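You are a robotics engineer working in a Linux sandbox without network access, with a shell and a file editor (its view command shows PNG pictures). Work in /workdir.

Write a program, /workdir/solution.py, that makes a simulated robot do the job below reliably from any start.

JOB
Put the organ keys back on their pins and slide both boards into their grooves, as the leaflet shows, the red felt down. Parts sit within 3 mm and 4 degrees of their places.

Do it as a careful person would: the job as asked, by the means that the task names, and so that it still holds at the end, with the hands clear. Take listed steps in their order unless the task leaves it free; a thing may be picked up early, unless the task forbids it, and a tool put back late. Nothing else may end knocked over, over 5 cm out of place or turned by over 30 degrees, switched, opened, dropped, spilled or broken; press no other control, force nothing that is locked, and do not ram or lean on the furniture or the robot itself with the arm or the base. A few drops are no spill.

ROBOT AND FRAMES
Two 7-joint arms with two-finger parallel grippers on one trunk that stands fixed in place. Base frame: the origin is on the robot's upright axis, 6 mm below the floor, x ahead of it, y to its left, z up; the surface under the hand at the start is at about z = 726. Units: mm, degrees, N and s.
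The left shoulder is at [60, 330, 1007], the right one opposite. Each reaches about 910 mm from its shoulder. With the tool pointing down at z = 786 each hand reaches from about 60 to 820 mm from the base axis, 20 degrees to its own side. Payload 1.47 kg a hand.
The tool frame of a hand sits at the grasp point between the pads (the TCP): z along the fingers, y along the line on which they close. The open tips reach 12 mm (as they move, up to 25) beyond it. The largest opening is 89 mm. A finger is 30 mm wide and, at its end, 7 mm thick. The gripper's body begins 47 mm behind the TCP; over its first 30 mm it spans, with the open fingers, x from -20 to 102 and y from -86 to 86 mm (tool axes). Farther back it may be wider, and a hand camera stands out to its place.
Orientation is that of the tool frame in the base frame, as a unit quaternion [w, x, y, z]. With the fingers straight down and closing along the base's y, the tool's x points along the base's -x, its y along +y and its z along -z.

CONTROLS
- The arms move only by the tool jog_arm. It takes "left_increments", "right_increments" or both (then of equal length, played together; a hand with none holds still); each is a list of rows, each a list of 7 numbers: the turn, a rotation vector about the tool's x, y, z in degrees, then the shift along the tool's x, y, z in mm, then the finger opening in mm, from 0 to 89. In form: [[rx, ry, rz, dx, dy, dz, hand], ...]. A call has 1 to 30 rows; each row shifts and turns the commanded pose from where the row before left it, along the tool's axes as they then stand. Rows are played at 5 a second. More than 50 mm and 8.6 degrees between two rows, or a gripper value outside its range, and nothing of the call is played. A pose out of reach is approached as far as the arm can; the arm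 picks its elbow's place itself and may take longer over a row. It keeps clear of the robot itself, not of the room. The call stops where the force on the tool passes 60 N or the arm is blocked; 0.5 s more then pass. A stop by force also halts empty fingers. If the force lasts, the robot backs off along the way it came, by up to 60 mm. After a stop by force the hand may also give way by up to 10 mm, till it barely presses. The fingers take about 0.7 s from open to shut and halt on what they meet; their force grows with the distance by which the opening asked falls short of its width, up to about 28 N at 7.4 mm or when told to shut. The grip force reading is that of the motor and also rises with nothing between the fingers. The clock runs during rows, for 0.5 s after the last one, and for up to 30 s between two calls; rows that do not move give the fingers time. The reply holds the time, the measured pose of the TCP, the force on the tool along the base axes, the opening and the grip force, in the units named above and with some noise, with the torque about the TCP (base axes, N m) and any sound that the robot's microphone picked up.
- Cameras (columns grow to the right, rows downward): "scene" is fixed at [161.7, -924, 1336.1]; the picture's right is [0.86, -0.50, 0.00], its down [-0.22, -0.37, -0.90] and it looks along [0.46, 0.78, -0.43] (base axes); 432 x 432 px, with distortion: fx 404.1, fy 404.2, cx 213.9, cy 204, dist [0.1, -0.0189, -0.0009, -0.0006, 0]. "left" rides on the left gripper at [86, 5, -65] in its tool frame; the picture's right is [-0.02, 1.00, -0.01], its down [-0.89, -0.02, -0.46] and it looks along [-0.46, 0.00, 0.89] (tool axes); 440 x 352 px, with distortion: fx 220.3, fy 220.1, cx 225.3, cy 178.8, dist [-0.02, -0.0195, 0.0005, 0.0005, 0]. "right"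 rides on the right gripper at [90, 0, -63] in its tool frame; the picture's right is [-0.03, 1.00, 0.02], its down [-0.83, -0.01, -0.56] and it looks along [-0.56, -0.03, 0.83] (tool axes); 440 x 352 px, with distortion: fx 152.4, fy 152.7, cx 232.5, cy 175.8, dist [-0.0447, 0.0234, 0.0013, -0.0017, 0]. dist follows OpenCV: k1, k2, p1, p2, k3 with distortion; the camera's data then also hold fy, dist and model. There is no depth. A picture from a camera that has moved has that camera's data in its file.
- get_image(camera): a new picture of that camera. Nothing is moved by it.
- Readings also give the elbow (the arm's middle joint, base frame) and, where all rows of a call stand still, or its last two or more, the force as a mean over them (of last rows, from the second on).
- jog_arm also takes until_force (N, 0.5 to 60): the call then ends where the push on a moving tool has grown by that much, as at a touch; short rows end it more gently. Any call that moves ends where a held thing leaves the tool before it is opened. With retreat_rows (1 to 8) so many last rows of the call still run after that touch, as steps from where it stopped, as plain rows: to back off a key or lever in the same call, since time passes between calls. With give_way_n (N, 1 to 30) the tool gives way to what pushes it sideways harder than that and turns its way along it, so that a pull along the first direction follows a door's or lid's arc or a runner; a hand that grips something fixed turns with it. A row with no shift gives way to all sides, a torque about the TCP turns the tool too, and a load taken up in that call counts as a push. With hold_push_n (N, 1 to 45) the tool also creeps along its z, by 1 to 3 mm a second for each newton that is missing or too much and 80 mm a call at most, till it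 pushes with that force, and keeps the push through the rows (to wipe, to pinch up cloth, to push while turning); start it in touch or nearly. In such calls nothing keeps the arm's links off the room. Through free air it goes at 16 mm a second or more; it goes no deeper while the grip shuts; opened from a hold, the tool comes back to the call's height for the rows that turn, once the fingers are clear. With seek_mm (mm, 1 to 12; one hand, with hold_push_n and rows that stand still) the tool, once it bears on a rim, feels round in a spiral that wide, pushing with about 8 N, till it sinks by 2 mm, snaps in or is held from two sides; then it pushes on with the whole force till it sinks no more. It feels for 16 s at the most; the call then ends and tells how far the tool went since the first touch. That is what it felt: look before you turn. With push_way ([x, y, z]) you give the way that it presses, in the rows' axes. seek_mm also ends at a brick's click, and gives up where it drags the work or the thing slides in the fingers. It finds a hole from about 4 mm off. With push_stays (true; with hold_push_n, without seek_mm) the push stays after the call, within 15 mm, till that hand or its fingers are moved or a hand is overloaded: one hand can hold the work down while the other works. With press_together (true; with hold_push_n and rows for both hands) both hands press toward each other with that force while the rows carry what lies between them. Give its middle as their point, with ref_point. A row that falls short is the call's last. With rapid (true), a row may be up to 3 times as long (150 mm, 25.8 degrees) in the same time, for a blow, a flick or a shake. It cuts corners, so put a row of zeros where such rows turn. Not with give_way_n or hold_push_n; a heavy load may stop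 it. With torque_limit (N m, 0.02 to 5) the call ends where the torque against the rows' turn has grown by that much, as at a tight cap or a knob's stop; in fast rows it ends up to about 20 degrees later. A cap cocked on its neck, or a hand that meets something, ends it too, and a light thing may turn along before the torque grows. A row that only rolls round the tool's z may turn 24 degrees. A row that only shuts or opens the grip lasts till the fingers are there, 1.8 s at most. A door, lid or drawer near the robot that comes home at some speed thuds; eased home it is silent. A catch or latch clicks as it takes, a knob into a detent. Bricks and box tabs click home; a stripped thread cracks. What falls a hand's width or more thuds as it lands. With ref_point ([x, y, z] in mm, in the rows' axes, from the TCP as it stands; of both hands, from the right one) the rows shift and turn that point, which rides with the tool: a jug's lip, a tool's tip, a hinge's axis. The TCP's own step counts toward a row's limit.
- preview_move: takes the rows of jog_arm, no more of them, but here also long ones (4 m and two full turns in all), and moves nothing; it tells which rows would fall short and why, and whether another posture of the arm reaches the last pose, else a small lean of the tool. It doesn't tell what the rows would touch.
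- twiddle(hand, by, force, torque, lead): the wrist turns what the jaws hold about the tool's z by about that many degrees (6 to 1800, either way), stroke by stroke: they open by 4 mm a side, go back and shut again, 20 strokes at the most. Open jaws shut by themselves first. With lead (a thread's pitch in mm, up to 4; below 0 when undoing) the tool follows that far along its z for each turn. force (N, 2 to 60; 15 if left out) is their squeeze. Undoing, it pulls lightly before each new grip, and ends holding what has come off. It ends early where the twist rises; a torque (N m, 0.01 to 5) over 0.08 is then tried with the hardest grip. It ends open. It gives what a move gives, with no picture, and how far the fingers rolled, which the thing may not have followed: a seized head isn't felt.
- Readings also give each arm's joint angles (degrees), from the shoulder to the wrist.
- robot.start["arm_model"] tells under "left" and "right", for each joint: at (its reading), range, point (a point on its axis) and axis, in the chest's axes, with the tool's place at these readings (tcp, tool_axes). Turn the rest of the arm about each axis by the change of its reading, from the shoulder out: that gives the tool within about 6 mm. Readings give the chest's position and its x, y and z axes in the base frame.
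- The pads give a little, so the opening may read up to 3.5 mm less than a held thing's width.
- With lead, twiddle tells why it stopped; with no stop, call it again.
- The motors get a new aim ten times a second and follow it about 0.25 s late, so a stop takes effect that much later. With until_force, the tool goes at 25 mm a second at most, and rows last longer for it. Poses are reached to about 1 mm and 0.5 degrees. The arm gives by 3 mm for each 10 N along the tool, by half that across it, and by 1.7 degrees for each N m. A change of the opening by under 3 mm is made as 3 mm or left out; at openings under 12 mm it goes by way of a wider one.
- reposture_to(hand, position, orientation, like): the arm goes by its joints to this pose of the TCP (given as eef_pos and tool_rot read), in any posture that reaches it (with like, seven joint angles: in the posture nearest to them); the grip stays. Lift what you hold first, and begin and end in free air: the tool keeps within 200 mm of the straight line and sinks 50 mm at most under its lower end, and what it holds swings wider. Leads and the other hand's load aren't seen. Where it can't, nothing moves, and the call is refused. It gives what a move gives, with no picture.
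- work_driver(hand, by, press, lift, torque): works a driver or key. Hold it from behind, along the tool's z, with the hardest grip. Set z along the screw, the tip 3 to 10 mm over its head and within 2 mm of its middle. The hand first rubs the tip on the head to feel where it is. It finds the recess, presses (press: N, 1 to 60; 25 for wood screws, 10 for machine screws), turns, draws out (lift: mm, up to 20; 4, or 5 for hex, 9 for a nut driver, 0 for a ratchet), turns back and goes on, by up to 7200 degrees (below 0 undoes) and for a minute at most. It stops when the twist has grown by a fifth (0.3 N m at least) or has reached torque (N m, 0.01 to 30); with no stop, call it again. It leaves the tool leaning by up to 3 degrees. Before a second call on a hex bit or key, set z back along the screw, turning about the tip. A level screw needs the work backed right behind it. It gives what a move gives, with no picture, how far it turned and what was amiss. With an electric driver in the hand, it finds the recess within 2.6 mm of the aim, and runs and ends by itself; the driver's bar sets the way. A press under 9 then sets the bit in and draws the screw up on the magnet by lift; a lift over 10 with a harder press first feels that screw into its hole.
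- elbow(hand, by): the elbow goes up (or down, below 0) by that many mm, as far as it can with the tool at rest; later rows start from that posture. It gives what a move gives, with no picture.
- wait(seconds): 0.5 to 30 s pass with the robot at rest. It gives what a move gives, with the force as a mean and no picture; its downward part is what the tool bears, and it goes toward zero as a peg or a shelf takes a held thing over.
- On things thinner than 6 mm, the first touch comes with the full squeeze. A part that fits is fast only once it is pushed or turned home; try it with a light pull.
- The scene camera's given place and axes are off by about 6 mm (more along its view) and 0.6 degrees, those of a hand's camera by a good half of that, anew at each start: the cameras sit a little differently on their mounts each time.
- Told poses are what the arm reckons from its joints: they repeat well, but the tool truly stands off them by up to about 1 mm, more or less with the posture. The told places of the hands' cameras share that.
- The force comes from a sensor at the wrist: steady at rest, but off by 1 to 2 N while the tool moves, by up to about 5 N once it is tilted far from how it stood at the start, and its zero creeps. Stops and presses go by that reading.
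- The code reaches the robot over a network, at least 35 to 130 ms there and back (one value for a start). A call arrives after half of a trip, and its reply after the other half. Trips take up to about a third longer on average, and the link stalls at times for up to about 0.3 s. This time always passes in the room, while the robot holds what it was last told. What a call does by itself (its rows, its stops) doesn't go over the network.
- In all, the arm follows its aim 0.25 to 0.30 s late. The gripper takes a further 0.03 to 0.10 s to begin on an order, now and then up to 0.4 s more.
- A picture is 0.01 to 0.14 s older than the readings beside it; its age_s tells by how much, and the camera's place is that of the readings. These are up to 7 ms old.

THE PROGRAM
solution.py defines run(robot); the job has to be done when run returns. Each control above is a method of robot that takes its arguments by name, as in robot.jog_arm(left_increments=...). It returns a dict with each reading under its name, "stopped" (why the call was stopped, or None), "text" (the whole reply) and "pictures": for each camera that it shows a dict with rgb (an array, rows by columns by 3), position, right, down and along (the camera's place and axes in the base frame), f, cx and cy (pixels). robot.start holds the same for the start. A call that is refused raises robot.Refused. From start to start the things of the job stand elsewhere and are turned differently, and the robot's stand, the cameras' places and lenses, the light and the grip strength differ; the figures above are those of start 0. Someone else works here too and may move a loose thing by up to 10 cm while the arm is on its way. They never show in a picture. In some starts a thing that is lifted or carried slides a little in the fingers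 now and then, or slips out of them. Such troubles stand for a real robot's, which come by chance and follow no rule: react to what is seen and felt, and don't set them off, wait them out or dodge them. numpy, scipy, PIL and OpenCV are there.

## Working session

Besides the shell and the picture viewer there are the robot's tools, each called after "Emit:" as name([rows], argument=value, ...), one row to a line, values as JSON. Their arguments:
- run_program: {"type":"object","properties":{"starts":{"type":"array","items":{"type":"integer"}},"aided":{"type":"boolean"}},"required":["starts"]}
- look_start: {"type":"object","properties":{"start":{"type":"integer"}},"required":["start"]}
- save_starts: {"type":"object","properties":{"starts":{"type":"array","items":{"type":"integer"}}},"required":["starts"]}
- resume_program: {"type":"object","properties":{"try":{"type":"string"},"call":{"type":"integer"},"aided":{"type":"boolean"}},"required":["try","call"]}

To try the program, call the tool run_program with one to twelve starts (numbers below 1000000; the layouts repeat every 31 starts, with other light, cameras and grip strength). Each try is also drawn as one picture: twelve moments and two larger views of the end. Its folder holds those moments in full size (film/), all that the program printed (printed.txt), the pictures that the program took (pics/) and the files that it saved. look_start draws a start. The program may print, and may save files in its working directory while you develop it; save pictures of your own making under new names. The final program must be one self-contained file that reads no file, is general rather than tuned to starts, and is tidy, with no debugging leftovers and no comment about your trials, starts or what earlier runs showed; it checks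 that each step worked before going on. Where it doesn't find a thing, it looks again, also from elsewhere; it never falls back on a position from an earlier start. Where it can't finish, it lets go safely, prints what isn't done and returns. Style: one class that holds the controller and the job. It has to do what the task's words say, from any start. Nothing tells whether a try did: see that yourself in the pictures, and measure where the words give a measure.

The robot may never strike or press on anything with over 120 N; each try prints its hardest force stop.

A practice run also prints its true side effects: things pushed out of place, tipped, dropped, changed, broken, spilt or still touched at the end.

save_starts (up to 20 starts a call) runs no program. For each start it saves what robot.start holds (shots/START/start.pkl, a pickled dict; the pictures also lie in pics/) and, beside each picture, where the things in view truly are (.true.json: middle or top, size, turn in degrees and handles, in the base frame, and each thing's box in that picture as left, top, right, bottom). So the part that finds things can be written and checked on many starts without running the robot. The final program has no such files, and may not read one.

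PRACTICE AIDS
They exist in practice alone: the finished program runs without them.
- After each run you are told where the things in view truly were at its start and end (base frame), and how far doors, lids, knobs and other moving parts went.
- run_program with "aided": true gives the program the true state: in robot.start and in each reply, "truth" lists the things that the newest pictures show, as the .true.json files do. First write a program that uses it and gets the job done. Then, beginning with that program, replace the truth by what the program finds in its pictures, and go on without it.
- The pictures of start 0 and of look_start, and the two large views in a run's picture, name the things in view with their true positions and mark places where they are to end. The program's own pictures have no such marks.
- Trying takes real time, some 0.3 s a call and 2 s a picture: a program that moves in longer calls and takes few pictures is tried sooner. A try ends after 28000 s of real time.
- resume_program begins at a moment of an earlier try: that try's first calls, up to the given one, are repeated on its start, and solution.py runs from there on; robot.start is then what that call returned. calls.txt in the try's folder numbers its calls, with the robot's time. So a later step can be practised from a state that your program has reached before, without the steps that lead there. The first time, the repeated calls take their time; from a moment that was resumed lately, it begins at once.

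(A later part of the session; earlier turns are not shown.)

```bash
cd /workdir && cat src/b_models.py src/z_dev.py
```

```text
# ---------------------------------------------------------------- the things

# Nominal sizes; the true ones differ by a common scale. The frame's axes: x to the rear,
# y to the left, z up from the table. A key has the x of its place and its holes on y = 0.
WALNUT, PALLET, FELT, BRASS = (55, 25, 15), (90, 45, 20), (125, 22, 30), (60, 22, 12)
CREAM, WHITE, BLACK = (205, 180, 135), (230, 225, 215), (10, 8, 8)
CHERRY, ROSEWOOD, GOLD = (135, 60, 28), (70, 30, 18), (190, 150, 60)
PIN_X, PIN_TOP, FELT_TOP, TRAY_FLOOR = (53.3, 113.3), 57.3, 29.5, 6.0
PIN_Y = {"C": 87.29, "C#": 73.86, "D": 58.75, "D#": 43.64, "E": 30.21, "F": 16.79, "F#": 3.36,
         "G": -10.07, "G#": -23.5, "A": -36.93, "A#": -50.36, "B": -63.79, "C'": -82.25}
# White keys: half the tail's width, and how far the head is set off to the left.
WHITE_KEYS = {"C": (6.25, -4.95), "D": (7.9, 0), "E": (6.25, 4.95), "F": (6.25, -4.95),
              "G": (6.25, -1.68), "A": (6.25, 1.68), "B": (6.25, 4.95), "C'": (11.2, 0)}
# Boards: x of the groove, z of its floor and of its mouth, and the board's height.
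BOARDS = {"front board": (-122.5, 19.8, 45.2, 22), "stop board": (35.2, 49, 71, 36)}
LEAFLET_ORDER = ["C#", "D#", "F#", "G#", "A#", *WHITE_KEYS, *BOARDS]


def blocks_of(name):
    """The boxes of a thing, each as (x0, x1, y0, y1, z0, z1, colour)."""
    if name == "front board":
        return [(-102.5, 102.5, -6, 6, 0, 22, CHERRY)]
    if name == "stop board":
        return [(-102.5, 102.5, -6, 6, 0, 36, ROSEWOOD), (-81, 81, -6.2, 6.2, 22.5, 24.7, GOLD),
                (-94, 94, -6.2, 6.2, -0.2, 4.7, FELT)]
    if name in PIN_Y:
        holes = [(x - 2.75, x + 2.75, -1.9, 1.9, -0.02, 16.02, BLACK) for x in PIN_X]
        if name not in WHITE_KEYS:
            return holes + [(-61.7, 127.2, -6.25, 6.25, 0, 16, CREAM), (-57.4, 24.4, -5, 5, 16, 29, BLACK)]
        half, offset = WHITE_KEYS[name]
        head = (-113.3, -63.1, offset - 11.2, offset + 11.2)
        return holes + [(-63.1, 127.1, -half, half, 0, 16, CREAM), (*head, 0, 16, CREAM),
                        (-63.1, 27.3, -half, half, 16, 17.5, WHITE), (*head, 16, 17.5, WHITE)]
    blocks = [(-136.7, 136.5, -112.8, 112.8, 0, 20.7, WALNUT)]
    for x0, x1, rim in (43, 124.8, 3), (-57.3, -33, 2.6):
        blocks += [(x0, x1, -94.8, 94.8, 20.7, 27.6, CREAM), (x0 + rim, x1 - rim, -94.8, 94.8, 27.6, FELT_TOP, FELT)]
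    for x0, x1, inner, top in ((-136.5, -129.3, 95, 48), (-129.3, -115.7, 103.3, 48), (-115.7, 42, 95, 48),
                               (15.3, 28.4, 95, 74), (28.4, 42, 103.3, 74), (42, 136.5, 95, 74)):
        blocks += [(x0, x1, y0, y1, 20.7, top, WALNUT) for y0, y1 in ((inner, 112.6), (-112.6, -inner))]
    for y in PIN_Y.values():
        blocks += [(x - 1.2, x + 1.2, y - 1.5, y + 1.5, FELT_TOP, PIN_TOP - 2, BRASS) for x in PIN_X]
        blocks.append((-25, 27.2 + 0.06 * y, y - 4, y + 4, 20.7, 22, PALLET))
    return blocks


def seat_of(name, scale):
    """Where a part belongs, in the frame's axes."""
    if name in BOARDS:
        return shift(BOARDS[name][0] * scale, 0, BOARDS[name][1] * scale) @ turn(90)
    return shift(0, PIN_Y[name] * scale, FELT_TOP * scale)


def make_body(name, scale, pose, tipped=0):
    """A thing's boxes, their colours, and points with directions along their edges.

    `tipped` is how far it has rolled over about its length, a multiple of 90 degrees. The pose's z stays upward.
    """
    blocks = blocks_of(name)
    boxes = moved_boxes(turn(roll=tipped), scale * np.array([block[:6] for block in blocks]).reshape(-1, 3, 2))
    points, directions = [], []
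    for box, axis, first, second in product(boxes, range(3), (0, 1), (0, 1)):
        length = box[axis, 1] - box[axis, 0]
        count = int(np.sqrt(length) + length / 20 - 1) if length > 6 else int(length > 3.3)
        count += 3 * (axis == 1 and length > 6 and name != "frame")
        for share in (np.arange(count) + 0.7) / (count + 0.4):
            points.append(np.roll([box[axis, 0] + share * length, box[axis - 2, first], box[axis - 1, second]], axis))
            directions.append(np.eye(3)[axis])
    return SimpleNamespace(name=name, pose=pose, tipped=tipped, state="untouched", boxes=boxes,
                           colours=np.array([block[6] for block in blocks], float),
                           points=np.array(points), directions=np.array(directions),
                           low=boxes[:, :, 0].min(0), high=boxes[:, :, 1].max(0))


def middle_of(body):
    return (body.low + body.high) / 2


def tips_of(name):
    """The ways in which a part can lie. The front board's top is like its underside."""
    return (0, 90) if name == "front board" else (0, 90, 180, 270)


def moved_boxes(pose, boxes):
    """Boxes after a shift and quarter turns."""
    return np.sort(apply(pose, boxes.transpose(0, 2, 1)), 1).transpose(0, 2, 1)


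def join(frame, part, seat):
    """Makes a seated part a piece of the frame. It has play lengthwise, so only its long edges count."""
    points = apply(seat, part.points[part.directions[:, 0] == 1][::2])
    frame.points = np.r_[frame.points, points]
    frame.directions = np.r_[frame.directions, np.tile(seat[:3, 0], (len(points), 1))]
    frame.boxes, frame.colours = np.r_[frame.boxes, moved_boxes(seat, part.boxes)], np.r_[frame.colours, part.colours]
    frame.high = frame.boxes[:, :, 1].max(0)


def first_hit(eye, targets, bodies):
    """Colour (NaN for none) of what each ray meets first, and how far on to its target."""
    colour, share = np.full(targets.shape, np.nan), np.full(len(targets), np.inf)

    def crossing(origin, rays, boxes):
        with np.errstate(divide="ignore", invalid="ignore"):
            low, high = ((boxes[:, :, i] - origin).T[:, None] / rays.T[:, :, None] for i in (0, 1))
        entries = np.minimum(low, high)
        entry = entries.max(0)
        return np.where((entry > 0) & (entry < np.maximum(low, high).min(0)), entry, np.inf), entries

    for body in bodies:
        local = inv(body.pose)
        origin, rays = apply(local, eye), (targets - eye) @ local[:3, :3].T
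        near = np.flatnonzero(crossing(origin, rays, np.array([[body.low, body.high]]).transpose(0, 2, 1))[0][:, 0] < share)
        entry, entries = crossing(origin, rays[near], body.boxes)
        hit = np.flatnonzero(entry.min(1) < share[near])
        box = entry[hit].argmin(1)
        upward = np.abs(body.pose[2, entries[:, hit, box].argmax(0)])
        colour[near[hit]] = body.colours[box] * (0.55 + 0.45 * upward)[:, None]
        share[near[hit]] = entry[hit, box]
    return colour, share


def tip_length(opening):
    """How far the fingertips reach beyond the TCP."""
    return np.interp(opening, (14, 30, 60, 89), (25.2, 24.6, 20.5, 12.5))


# ---------------------------------------------------------------- vision

def camera_of(view):
    return view.told @ view.trim


def project(view, points):
    local = apply(inv(camera_of(view)), points)
    x, y = (local[..., i] / np.maximum(local[..., 2], 5) for i in (0, 1))
    k1, k2, p1, p2, k3 = view.dist
    r2 = np.minimum(x * x + y * y, view.widest)
    gain = 1 + r2 * (k1 + r2 * (k2 + r2 * k3))
    bent = np.stack([x * gain + 2 * p1 * x * y + p2 * (r2 + 2 * x * x),
                     y * gain + 2 * p2 * x * y + p1 * (r2 + 2 * y * y)], -1)
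    return bent * view.focal + view.centre


def sample(image, pixels, how=cv2.INTER_LINEAR):
    grid = np.clip(pixels, -9, 9999).astype(np.float32)
    if not grid.size:
        return np.zeros(pixels.shape[:-1] + image.shape[2:])
    return cv2.remap(image, grid.reshape(len(grid), -1, 2), None, how).reshape(pixels.shape[:-1] + image.shape[2:])


def told_camera(picture):
    pose = shift(*picture["position"])
    pose[:3, :3] = np.transpose([picture[axis] for axis in ("right", "down", "along")])
    return pose


def make_view(picture, trim, tool, opening):
    """A picture with its camera, and a mask of what the gripper leaves free in it."""
    focal = np.array([picture["f"], picture.get("fy", picture["f"])])
    centre = np.array([picture["cx"], picture["cy"]])
    view = SimpleNamespace(rgb=np.float32(picture["rgb"]), told=told_camera(picture),
                           trim=trim, focal=focal, centre=centre, dist=picture.get("dist", np.zeros(5)),
                           widest=1.3 * np.sum((centre / focal) ** 2))
    view.free = np.pad(np.ones(np.subtract(view.rgb.shape[:2], 2), np.float32), 1)
    half, tip = opening / 2, tip_length(opening)
    outlines = [(16, [(half, tip + 1), (half + 9, tip + 1), (half + 19, tip - 42), (half, tip - 42)]),
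                (16, [(half, tip - 42), (half + 22, tip - 35), (86, -50), (half, -60)]),
                (38, [(0, -47), (48, -47), (48, -70), (0, -70)])]
    for (depth, outline), side in product(outlines, (1, -1)):
        pixels = project(view, apply(tool, [(x, side * y, z) for x in (-depth, depth) for y, z in outline]))
        cv2.fillConvexPoly(view.free, cv2.convexHull(np.int32(pixels)), 0)
    view.free = cv2.erode(view.free, np.ones((7, 7)))
    return view


def match_edges(view, body, others, reach):
    """Pairs the body's visible edge points with picture edges up to `reach` pixels off."""
    eye = camera_of(view)[:3, 3]
    points = apply(body.pose, body.points)
    seen = np.flatnonzero(sample(view.free, project(view, points)) > 0.9)
    points, directions = points[seen], body.directions[seen] @ body.pose[:3, :3].T
    across = np.cross(points - eye, directions)
    slant = norm(across, axis=1) / norm(points - eye, axis=1)
    across /= norm(across, axis=1, keepdims=True) + 1e-9
    (before, near), (after, far) = (first_hit(eye, points + k * across, [body, *others]) for k in (-0.1, 0.1))
    expected = after - before
    visible = (np.abs(np.minimum(near, far) - 1) < 0.004) & ~(norm(expected, axis=1) < 5) & (slant > 0.3)
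    points, directions, expected = points[visible], directions[visible], expected[visible]

    pixels = project(view, points)
    along = project(view, points + 0.1 * directions) - pixels
    along /= norm(along, axis=1, keepdims=True) + 1e-9
    normals = along @ [[0, 1], [-1, 0]]
    offsets = np.arange(-reach - 1, reach + 1.1, 0.5)
    line = pixels[:, None] + offsets[:, None] * normals[:, None]
    rgb = cv2.GaussianBlur(view.rgb, (0, 0), max(0.6, reach / 6))
    profile = sum(sample(rgb, line + k * along[:, None], cv2.INTER_CUBIC) for k in (-1.2, 0, 1.2)) / 3
    change = (profile[:, 2:] - profile[:, :-2]) * 8 / np.sqrt(profile.mean((1, 2), keepdims=True).clip(0) + 15)
    slope = norm(2 * change - change.mean(2, keepdims=True), axis=2) * ~(np.sum(change * expected[:, None], 2) < 0)
    left, middle, right = slope[:, :-2], slope[:, 1:-1], slope[:, 2:]
    peaks = middle * ((middle >= left) & (middle > right))
    places = offsets[2:-2] + 0.25 * (right - left) / np.maximum(2 * middle - left - right, 1e-3)
    best = np.arange(len(peaks)), np.argmax(np.sqrt(peaks) * np.exp(-1.2 * (offsets[2:-2] / reach) ** 2), 1)
    return SimpleNamespace(view=view, points=body.points[seen[visible]], normals=normals,
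                           pixels=pixels + places[best][:, None] * normals,
                           weights=np.clip((peaks[best] - 3) / 13, 0, 1))


def fit(body, views, others, adjust, spread, reaches):
    """Robust least squares of the body's edges over the unknowns that `adjust` applies.

    `spread` is how far each unknown is expected to lie from zero. Returns the share of the
    visible edges that the pictures bear out.
    """
    spread = np.array(spread, float)
    unknowns = np.zeros(len(spread))

    def errors(values):
        adjust(values * spread)
        return np.concatenate([np.sum((project(m.view, apply(body.pose, m.points)) - m.pixels) * m.normals, 1)
                               for m in matches])

    for reach in reaches:
        matches = [match_edges(view, body, others, reach) for view in views]
        strength = np.concatenate([m.weights for m in matches])
        error = errors(unknowns)
        slopes = np.transpose([(errors(unknowns + 1e-3 * unit) - error) * 1e3 for unit in np.eye(len(spread))])
        step = np.zeros(len(spread))
        for width in reach * np.geomspace(0.8, 0.25, 12):
            weighted = slopes.T * strength / (1 + ((error + slopes @ step) / width) ** 2) ** 1.5
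            step = np.linalg.solve(weighted @ slopes + np.eye(len(spread)), -weighted @ error - unknowns)
        unknowns += step
        error = errors(unknowns)
    return np.sum(np.sqrt(strength) / (1 + (error / 0.8) ** 2) ** 2) / (len(error) + 10)


def fit_pose(body, views, others, spread, reaches=(4, 3, 2)):
    """Fits the pose about the body's middle; `spread` is for x, y, z, heading, roll and pitch."""
    middle = shift(*middle_of(body))
    start = body.pose @ middle

    def adjust(values):
        body.pose = start @ step_of(values) @ inv(middle)

    return fit(body, views, others, adjust, spread, reaches)


def fit_best(body, starts, *how):
    """Fits the pose from each of these starts, and keeps the best."""
    support, body.pose = best_of([(fit_pose(body, *how), body.pose) for body.pose in starts])
    return support


def lookalikes(pose):
    """Poses of the frame that are easily mistaken for each other, as its pins stand at even steps."""
    return [pose @ shift(y=aside) for aside in (0, -12, 12, -24, 24)]


def support_in(view, body, others):
    """How well one picture bears out the body as it stands."""
    return fit(body, [view], others, lambda values: None, [1], [2])


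def plan_view(view, middle, height, size, grain):
    """The picture as seen from above on a level plane: colours, mask and the points shown."""
    steps = np.arange(-size / 2, size / 2 + 0.1, grain)
    points = np.stack(np.meshgrid(middle[0] + steps, middle[1] + steps, [height]), -1)[:, :, 0]
    pixels = project(view, points)
    return sample(view.rgb, pixels), sample(view.free, pixels), points


def turned(image, heading):
    """A plan view turned so that its rows run along the heading."""
    size = len(image)
    return cv2.warpAffine(np.float32(image), cv2.getRotationMatrix2D(((size - 1) / 2,) * 2, float(heading), 1), (size, size))


def spot_frame(view, frame, table, scales, middle, size, headings):
    """Best match of the frame's inside, with the parts fitted so far: (score, pose, scale)."""

    def features(rgb):
        red, green, blue = np.moveaxis(np.sqrt(rgb), 2, 0)
        both = np.float32(np.dstack([red + green + blue, 3 * (red - 1.5 * green)]))
        return cv2.GaussianBlur(both, (0, 0), 1) - 0.8 * cv2.GaussianBlur(both, (0, 0), 6)

    colours, free, points = plan_view(view, middle, table + FELT_TOP, size, 3)
    colours, patterns, found = features(colours), [], []
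    for scale in scales:
        grid = np.stack(np.meshgrid(np.arange(-127, 128), np.arange(-106, 107), [FELT_TOP]), -1)[:, :, 0] / scale
        drawn = first_hit(apply(frame.pose, (0, 0, 1e5)), apply(frame.pose, grid.reshape(-1, 3)), [frame])[0].reshape(grid.shape)
        patterns.append((scale, features(cv2.resize(np.nan_to_num(drawn, nan=30), (85, 71), interpolation=cv2.INTER_AREA))))
    for heading in headings:
        image, places = turned(colours, heading), turned(points, heading)[35:-35, 42:-42]
        shown = cv2.blur(turned(free, heading), (85, 71))[35:-35, 42:-42]
        for scale, pattern in patterns:
            scores = cv2.matchTemplate(image, pattern, cv2.TM_CCOEFF_NORMED) * np.minimum(shown / 0.7, 1)
            _, score, _, (column, row) = cv2.minMaxLoc(scores)
            found.append((score, shift(*places[row, column, :2], table) @ turn(heading), scale))
    return best_of(found)


import pickle, traceback, time
np.set_printoptions(precision=2, suppress=True, linewidth=250)
_S = dict(n=0, calls=0, job=None, shots=[], t=time.time())
def log(*a):
    a = [round(float(x), 2) if isinstance(x, (float, np.floating)) else ' '.join(str(x).split()).replace('[ ', '[') for x in a]
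    with open('log.txt', 'a') as f: print(f"{_S['calls']}", *a, file=f)
def shot(job, view, tag):
    v = dict(vars(view)); v['rgb'] = np.uint8(v['rgb']); v['free'] = np.uint8(v['free']); v['trim'] = v['trim'].copy()
    B = (job.scene() if job.frame else []) + ([job.held] if job.held else [])
    _S['shots'].append(dict(tag=tag, call=_S['calls'], view=v, scale=job.scale, hand=job.hand, tool=job.tool(), table=job.table, nfit=0, fitted=list(job.fitted), held=job.held is not None,
                            bodies=[(b.name, b.pose.copy()) for b in B], extra=[(b.tipped, b.state) for b in B], truth=_S.get('truth')))
    log('shot', len(_S['shots']) - 1, tag)
def searched(job, lost, found):
    _S['shots'][-1].update(tag='search', lost=(lost.name, lost.pose.copy(), lost.tipped, lost.state), found=found and (found.pose.copy(), found.tipped),
                           known=[(b.name, b.pose.copy(), b.tipped) for b in job.scene()])
class _Spy:
    def __init__(s, r): s.r = r; s.start = r.start; s.Refused = r.Refused
    def __getattr__(s, n):
        def f(**kw):
            if n == 'jog_arm' and _S.pop('drop', 0):
                (key, rows), = kw.items(); i = _S['rng'].integers(min(len(rows), 27)); w = _S['job'].width()
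                rows = rows[:i] + [r[:6] + [w + 14] for r in (rows + [[0] * 7] * 3)[i:i + 3]]
                s.r.jog_arm(**{key: rows}); _S['calls'] += 2; log('DROPPED at row', i)
                return dict(s.r.jog_arm(**{key: [[0] * 7] * 2}), stopped='the held thing left the tool')
            _S['calls'] += 1; r = getattr(s.r, n)(**kw)
            extra = {k: v for k, v in r.items() if 'sound' in k or 'hear' in k or 'mic' in k}
            if extra: log('SOUND', extra)
            if n == 'get_image': _S['truth'] = r.get('truth')
            return r
        return f
class _Job(OrganFitter):
    def carry(s, goal):
        if _S['rng'].random() < _S.get('p', 0) * (1 if s.missing()[0] not in _S.setdefault('dropped', []) else 0.15):
            _S['drop'] = 1; _S['dropped'].append(s.missing()[0])
        super().carry(goal)
    def look(s, *a, **k):
        v = super().look(*a, **k); shot(s, v, 'look'); return v
def _restore(robot, st):
    pics = {h: robot.r.get_image(camera=h)['pictures'][h] for h in SIDE}
    robot.start = dict(robot.start, pictures=pics)
    job = _Job(robot)
    job.scale, job.table, job.hand = st['scale'], st['table'], st['hand']
    job.trim.update(st['trim'])
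    B = [make_body(n, job.scale, p, e[0]) for (n, p), e in zip(st['bodies'], st['extra'])]
    for b, e in zip(B, st['extra']): b.state = e[1]
    if st['held']:
        job.part = job.held = B.pop(); job.grip = inv(st['tool']) @ job.held.pose
    job.frame, job.loose, job.fitted = B[0], B[1 + st["nfit"]:], list(st.get("fitted") or [b.name for b in B[1:1 + st["nfit"]]])
    for n in job.fitted: join(job.frame, make_body(n, job.scale, np.eye(4)), seat_of(n, job.scale))
    job.opening = {h: min(89, job.reading[h + '_grip_width']) for h in SIDE}
    if st['held']: job.opening[job.hand] = 0
    return job
def run(robot):
    job = _restore(_Spy(robot), _S['state']) if 'state' in _S else _Job(_Spy(robot))
    _S['job'], _S['rng'] = job, np.random.default_rng(int(1e4 * abs(job.mount['left'][:3, 3].sum())))
    try: exp(job) if 'exp' in globals() else job.work() if 'state' in _S else job.run()
    except Exception: log(traceback.format_exc()); print("EXC")
    log('END clock', job.reading['clock'], 'real', time.time() - _S['t'], 'cpu', time.process_time())
    pickle.dump(_S['shots'], open('shots.pkl', 'wb'))
```

```bash
cd /workdir && sed -n 240,352p src/d_job.py; cat S M L; ls runs | tail -20
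```

```text
                for pose in poses:
                    part = make_body(name, self.scale, pose)
                    support = fit_pose(part, best_views(views, part, 3), self.scene(), (3, 2, 2, 2, 0.1, 0.1), (4, 2, 2))
                    support *= has_room(part, self.table, self.scene())
                    best[shape] = max(best.get(shape, (-1,)), (support, part.pose), key=lambda entry: entry[0])
            table.append([best[shape_of(name)] for name in names])
        supports = np.reshape([entry[0] for row in table for entry in row], (len(table), len(names)))
        for row, column in zip(*linear_sum_assignment(supports, maximize=True)):
            log('found', names[column], supports[row, column], table[row][column][1][:3, 3], angles(table[row][column][1]))  #dbg
            if supports[row, column] > 0.3:
                self.loose.append(make_body(names[column], self.scale, table[row][column][1]))

    def likeliest(self, guesses, views):
        """The guess that fits the pictures best, if any does."""
        supports = [fit_pose(guess, best_views(views, guess, 5), self.scene(), (3, 3, 3, 2, 10, 2), (5, 3, 2, 2))
                    * has_room(guess, self.table, self.scene()) for guess in guesses]
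        for i in np.argsort(supports)[::-1][[0, 8, 20]] if len(guesses) > 20 else []: log('guess', i, guesses[i].name, supports[i], guesses[i].tipped, apply(guesses[i].pose, middle_of(guesses[i])), angles(guesses[i].pose))  #dbg
        return guesses[np.argmax(supports)] if max(supports, default=0) > 0.35 else None

    def search(self, lost):
        """Looks all round a part's last place, and tells if it was found there, lying anyhow."""
        last, name = apply(lost.pose, middle_of(lost)), self.missing()[0]
        if last[1] * SIDE[self.hand] < -100:
            self.use(OTHER[self.hand])
        views = [self.look(max(last[0] + ahead, 290), last[1] + aside, 230)
                 for ahead, aside in ((0, 0), (-70, -90), (90, -90), (90, 90), (-70, 90))]
        self.loose = [part for part in self.loose if part is not lost]
        guesses = spot_part(lost.name, self.scale, views, self.table, self.scene())
        if shape_of(name) == shape_of(lost.name):
            guesses += [make_body(name, self.scale, pose) for pose in self.over_seat(name)]
        found = self.likeliest(guesses, views)
        searched(self, lost, found)  #dbg
        if found:
            stayed = lost.state == "benched" and norm(apply(found.pose, middle_of(found)) - last) < 40
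            self.part, found.state = found, "benched" if stayed else "strayed"
            self.loose.append(found)
        return bool(found)

    # ------------------------------------------------------------ planning

    def seat(self, name, hand=None):
        """Where a part belongs. Boards are alike end for end, so they face the way that suits the hand."""
        return self.frame.pose @ seat_of(name, self.scale) @ turn(180 * (name in BOARDS and (hand or self.hand) == "left"))

    def over_seat(self, name):
        """Poses that a part may have on its way down the pins or the grooves."""
        return [self.seat(name) @ shift(z=height) @ turn(pitch=pitch)
                for height, pitch in [(0, 0), *product((4, 10, 16, 22), (-3, 0, 3))]]

    def entry(self, name):
        """The part's two points that go in first, and how high over the seat they do."""
        if name in BOARDS:
            return self.scale * np.array([(102.5, 0, 0), (-102.5, 0, 0)]), self.scale * (BOARDS[name][2] - BOARDS[name][1])
        return self.scale * np.array([(x, 0, 0) for x in PIN_X]), self.scale * (PIN_TOP - FELT_TOP)

    def threaded(self, part, name):
        """Whether the part is on both pins or in both grooves of this seat."""
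        points, entry = self.entry(name)
        now = apply(inv(self.seat(name)) @ part.pose, points)
        return not part.tipped and np.abs(np.abs(now) - np.abs(points))[:, :2].max() < 4 and now[:, 2].max() < entry - 3

    def plan(self, parts, name):
        """The cheapest way to take one of these parts on toward this seat."""
        x, y = self.frame.pose[:2, 3]
        seats = {hand: self.seat(name, hand) @ shift(z=40) for hand in SIDE}
        best, least = None, np.inf
        for own_cost, target, manner in sorted((way for part in parts for way in manners(part)), key=lambda way: way[0]):
            if own_cost >= least:
                break
            plan = grasp(*manner)
            tool = plan.part.pose @ plan.hold
            for hand in SIDE:
                cost = own_cost + strain(hand, tool) + 2 * (hand != self.hand)
                cost += 8 * sum(norm(tool[:3, 3] - failed) < 20 for failed in self.failed_grasps)
                if target == "seat":
                    cost += strain(hand, seats[hand] @ turn(plan.way) @ plan.hold)
                if cost >= least or target == "other hand" and (plan.part.tipped - 90 * SIDE[hand] + plan.way) % 360 == 180:
                    continue
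                points = apply(tool, finger_points(plan.opening))
                room = min(clearance(points, self.scene(without=plan.part)), clearance(points, [plan.part]) + 1,
                           2 * (points[:, 2].min() - plan.floor))
                by_leaflet = points[(np.abs(points[:, 1] - y) < 250) & (points[:, 2] > self.table + 45), 0] - x - 170
                cost += 3 * max(3 - room, 0) + by_leaflet.max(initial=0) / 8
                if cost < least:
                    best, least, plan.hand, plan.target = plan, cost, hand, target
                    plan.note = room, manner[1:]  #dbg
        if not best:
            raise RuntimeError("no such part was seen within reach")
        log('plan', name, best.hand, best.part.state, best.part.tipped, '->', best.target, 'cost', least, 'room', best.note[0], np.array(best.note[1]), best.opening)  #dbg
        return best

    # ------------------------------------------------------------ handling

    def pick(self, plan):
        """Checks from close by that the part is still there, and lifts it."""
        part = self.part = plan.part
        self.use(plan.hand)
        views = []
        if part.name in BOARDS:
            across = (angles(part.pose)[0] + 30 * SIDE[self.hand]) % 180 - 90 - 30 * SIDE[self.hand]
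            views.append(self.look(*apply(shift(*part.pose[:3, 3]) @ turn(across), (-10, 0, 0))[:2], 210, across, -10))
        self.failed_grasps.append((part.pose @ plan.hold)[:3, 3])
        self.travel(part.pose @ plan.hold @ shift(z=-45), opening=40)
        views.append(self.picture())
        before = part.pose  #dbg
        support = fit_pose(part, views, self.scene(without=part), (3, 3, 0.3, 2, 0.2, 0.1), (8, 5, 3, 2))
        log('pick fit', support, (inv(before) @ part.pose)[:3, 3], angles(inv(before) @ part.pose)); shot(self, views[-1], 'pick')  #dbg
        if support < 0.24:
            raise RuntimeError("the part is no longer where it was")
        self.close_on(plan, shortfall=2.5 if plan.target == "seat" else 7)
        self.failed_grasps.pop()
        self.loose = [other for other in self.loose if other is not part]
        self.move(within_reach(self.hand, shift(z=20) @ self.aim[self.hand]), step=10)
#!/usr/bin/env python3
# S run [starts...] : one-line story of each start
import sys,glob,re
for d in sorted(glob.glob(f'/workdir/runs/{sys.argv[1]}_start*'),key=lambda d:int(d.split('start')[1])):
    if sys.argv[2:] and d.split('start')[1] not in sys.argv[2:]: continue
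    out=[];last=None
    for l in open(d+'/log.txt',errors='ignore'):
        w=l.split()
        if w[1]=='TROUBLE':
            if not(out and out[-1].endswith('DROP') and 'slipped' in l): out.append(f"{w[0]}:[{w[2]}]"+' '.join(x for x in w[3:] if x not in('the','part','board'))[:34])
        elif w[1]=='DROPPED': out.append(w[0]+':DROP')
        elif w[1]=='WOUND': out.append(w[0]+':W')
        elif w[1]=='guess' and w[0]!=last:
            last=w[0]; m=re.search(r' (\d\.\d+) (\d+) \[',l); out.append(f"g{m[1][1:]}"+('/'+m[2] if m[2]!='0' else ''))
        elif w[1]=='plan' and 'other hand' in l: out.append('H')
        elif w[1]=='pressed' and int(re.search(r' (\d+) (\d+) ',l[6:])[2])>16: out.append('P'+w[2]+re.search(r' (\d+) (\d+) ',l[6:])[2])
        elif w[1]=='Traceback': out.append('EXC '+l.strip()[-130:])
        elif w[1]=='END': out.append(f'END {w[0]} real {float(w[5]):.0f}')
    print('==',d.split('/')[-1],' '.join(out))
#!/bin/bash
# M run_start from to : compact moves
awk -v a=$2 -v b=$3 '$1>=a && $1<=b' runs/$1/log.txt | grep -a -v -e ' shot ' -e Trace | sed -e '/ mv /{s/ F \[\([^]]*\)\] \[[^]]*\]/ F[\1]/;s/\.[0-9]*//g;s/-0\b/0/g;s/,//g}' -e 's/ None$//' -e 's/stopped in row \([0-9]*\) ([a-z]* hand): the force on the tool changed.*/TOUCH/' | cut -c1-${W:-190}
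#!/bin/bash
# L start from to [all]
f=$(ls -d runs/*_start$1 | tail -1)/log.txt
awk -v a=$2 -v b=$3 '$1>=a && $1<=b' $f | grep -v ' shot ' | if [ -z "$4" ]; then grep -v ' mv '; else cat; fi | sed -e 's/ q \[[^]]*\]//' -e 's/ None$//' -e 's/stopped in row \([0-9]*\) ([a-z]* hand): the force on the tool changed.*/TOUCH/' -e 's/-0\. /0 /g' -e 's/\. / /g' | cut -c1-${W:-200}
016_start2
016_start4
016_start5
017_start0
018_start0
019_start0
020_start0
021_start0
021_start3
021_start6
022_start3
022_start7
023_start10
023_start11
023_start12
023_start13
023_start14
023_start15
023_start8
023_start9
```

```bash
cd /workdir && ./S 023; cat dev/resume.py dev/show.py dev/ed.py; cat tmp/f1.py
```

```text
== 023_start8 80:DROP g.45/90 98:[C#]no such was seen within reach 165:[C#]key frame was not found again 175:[C#]key frame was not found again 185:[C#]key frame was not found again 195:[C#]key frame was not found again 205:[C#]key frame was not found again 215:[C#]key frame was not found again EXC se RuntimeError(f"{name}: {trouble or 'it could not be taken the right way'}") RuntimeError: C#: the key frame was not found again END 215 real 419
== 023_start9 112:[D#]slipped out of fingers g.69 139:DROP g.68/90 g.67/90 H g.59 219:[D#]slipped out of fingers g.6/90 g.6/90 H g.62 358:[G#]arm fell short of its aim 397:DROP g.61/90 420:[G#]fingers met something beside g.59/90 g.58/90 H 467:[G#]slipped out of fingers g.59/90 g.61/90 H g.62 549:DROP g.67 g.61 620:[A#]arm fell short of its aim 672:DROP g.38/180 696:[A#]fingers did not close on g.53 726:[A#]is not over its seat g.33/180 765:[A#]no such was seen within reach 794:[A#]no such was seen within reach 823:[A#]no such was seen within reach 852:[A#]no such was seen within reach EXC e RuntimeError(f"{name}: {trouble or 'it could not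 be taken the right way'}") RuntimeError: A#: no such part was seen within reach END 852 real 1617
== 023_start10 56:W 188:DROP g.49/90 g.5/90 H g.54 306:DROP g.52 g.53 469:DROP g.57/180 g.54/180 H g.42/270 H 573:W g.67 628:DROP g.59 g.67 700:DROP g.45/270 g.44/270 H g.68 780:W 781:[B]arm fell short of its aim 791:W g.66 846:DROP g.69 883:DROP g.6/90 908:[front]fingers met something beside g.66/90 933:[front]fingers met something beside g.67/90 g.66/90 H g.63 END 1079 real 2067
== 023_start11 65:DROP g.35/90 91:[C#]fingers did not close on g.49 118:[C#]slipped out of fingers g.55 g.57 189:DROP g.56/90 g.58/90 H g.66 273:[D#]slipped out of fingers g.65 g.66 380:[G#]arm fell short of its aim 431:[G#]slipped out of fingers g.67/270 g.69/270 H 490:DROP g.55/90 g.58/90 H g.66 583:[A#]no such was seen within reach 612:[A#]no such was seen within reach 641:[A#]no such was seen within reach 670:[A#]no such was seen within reach 699:[A#]no such was seen within reach 728:[A#]no such was seen within reach 757:[A#]no such was seen within reach 786:[A#]no such was seen within reach EXC e RuntimeError(f"{name}: {trouble or 'it could not be taken the right way'}") RuntimeError: A#: no such part was seen within reach END 786 real 1491
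== 023_start12 64:DROP g.79/90 g.67/90 H g.61 330:DROP g.65/90 g.66/90 H g.75 452:DROP g.49/90 476:[F]fingers met something beside g.37/270 499:[F]fingers met something beside g.39/90 522:[F]fingers met something beside g.37/90 545:[F]fingers met something beside g.4/270 568:[F]fingers met something beside g.38/90 593:[F]fingers did not close on g.39/270 613:[F]is no longer where it was EXC se RuntimeError(f"{name}: {trouble or 'it could not be taken the right way'}") RuntimeError: F: the part is no longer where it was END 613 real 1279
== 023_start13 137:DROP g.59 g.61 247:DROP g.74/270 g.69/270 H g.57 328:DROP g.64/270 g.62/270 H g.58 410:W 411:[A#]arm fell short of its aim 421:W g.59 466:DROP g.55/270 g.56/270 H g.76 589:DROP g.6/90 g.58/90 H g.74 828:DROP g.75 865:W g.77 903:DROP g.77 g.77 END 1034 real 2092
== 023_start14 157:DROP g.56/270 g.58/270 H g.53 253:[A#]arm fell short of its aim 353:DROP g.55/90 g.53/90 H g.75 444:W 445:[D]arm fell short of its aim 448:[D]arm fell short of its aim 451:[D]arm fell short of its aim 454:[D]arm fell short of its aim 457:[D]arm fell short of its aim 460:[D]arm fell short of its aim 463:[D]arm fell short of its aim EXC l raise RuntimeError(f"{name}: {trouble or 'it could not be taken the right way'}") RuntimeError: D: the arm fell short of its aim END 463 real 880
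== 023_start15 87:DROP g.64/90 g.64/90 H g.64 234:DROP g.66/90 g.66/90 H g.61 330:[A#]arm fell short of its aim 333:[A#]arm fell short of its aim g.61 361:DROP g.38/180 381:[A#]is no longer where it was g.44/180 405:[A#]fingers did not close on g.72/90 g.67/90 H g.62 519:DROP g.76 g.76 611:DROP g.59/270 g.61/270 H 671:DROP g.66/90 g.67/90 H g.76 775:DROP g.71 802:DROP g.78 g.75 991:DROP g.7/270 g.62/270 H 1040:DROP g.78 g.77 1111:DROP g.81 g.77 END 1226 real 2306
# resume.py run call [exp.py] : dev build that restores the job's state from the shots of an earlier try
import sys, os, base64; sys.path.insert(0,'/workdir/dev')
from show import *
S=[s for s in shots(sys.argv[1]) if s['call']<=int(sys.argv[2])]
s=S[-1]
st=dict(scale=s['scale'],table=s['table'],hand=s['hand'],nfit=s['nfit'] if int(os.path.basename(getrun(sys.argv[1]))[:3])!=16 else 0,fitted=s.get('fitted',LEAFLET_ORDER[:s['nfit']]),held=s['held'],tool=s['tool'],bodies=s['bodies'],extra=s.get('extra',[(0,'untouched')]*20),
        trim={x['hand']:x['view']['trim'] for x in S},mount={x['hand']:inv(x['tool'])@x['view']['told'] for x in S})
os.system('./build.sh dev')
with open('solution.py','a') as f:
    f.write(f"\nimport base64\n_S['state']=pickle.loads(base64.b64decode({base64.b64encode(pickle.dumps(st))!r}))\n")
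    if len(sys.argv)>3: f.write(open(sys.argv[3]).read())
print(os.path.basename(getrun(sys.argv[1])), 'state from call', s['call'], s['tag'])
# show.py run idx... : overlays
import sys; sys.path.insert(0,'/workdir/dev')
from lib import *
def getrun(r): return sorted(glob.glob(f'/workdir/runs/{r}' if '_' in r else f'/workdir/runs/*_start{r}'))[-1]
def shots(r): return pickle.load(open(getrun(r)+'/shots.pkl','rb'))
def unpack(s):
    v=SimpleNamespace(**s['view']);v.rgb=np.float32(v.rgb);v.free=np.float32(v.free)
    return v,[make_body(n,s['scale'],p.copy(),e[0]) for (n,p),e in zip(s['bodies'],s.get('extra',[(0,0)]*20))]
if __name__=='__main__':
    S=shots(sys.argv[1]);sc=float(sys.argv[2]);ims=[]
    idx=[i for a in sys.argv[3:] for i in ([int(a)] if a.lstrip('-').isdigit() else [j for j,s in enumerate(S) if s['tag']==a])]
    for i in idx:
        v,B=unpack(S[i]);im=draw(v,B if sc>1 else [],sc);cv2.putText(im,f"{i} {S[i]['tag']}",(4,14),0,.5,(255,255,0));ims.append(im[:int(310*sc)])
    mont(ims,'/workdir/tmp/a.png',min(len(ims),int(1330/440/sc)),1)
def sub(f,a,b):
    f='/workdir/src/'+f+'.py';s=open(f).read();assert s.count(a)==1,(s.count(a),a);open(f,'w').write(s.replace(a,b))
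def span(f,a,b,new):
    f='/workdir/src/'+f+'.py';s=open(f).read();assert s.count(a)==1,(s.count(a),a);i=s.index(a);j=s.index(b,i+1) if b else len(s);open(f,'w').write(s[:i]+new+s[j:])
import sys; sys.path.insert(0,'/workdir/dev')
from show import *
S=[s for s in shots('016_start2') if 461<=s['call']<=467]
print([(s['call'],s['tag']) for s in S], S[0]['nfit'], [n for n,p in S[0]['bodies']])
V=[unpack(s)[0] for s in S];B=unpack(S[0])[1];k=S[0]['scale'];T=S[0]['table']
for n in LEAFLET_ORDER[:11]: join(B[0],make_body(n,k,np.eye(4)),seat_of(n,k))
t=time.time();G=spot_part('B',k,V,T,B);print(time.time()-t)
R=[]
for i,g in enumerate(G):
    s=fit_pose(g,V,B,(3,3,3,2,10,2),(5,3,2,2));R.append((s,i,g))
print(time.time()-t)
R.sort(key=lambda r:-r[0])
for s,i,g in R[:12]: print(round(s,2),i,g.tipped,apply(g.pose,middle_of(g)),angles(g.pose),has_room(apply(g.pose,g.points),T,B,3))
mont([draw(v,[R[0][2]],1.5) for v in V],'tmp/a.png',2,1)
```

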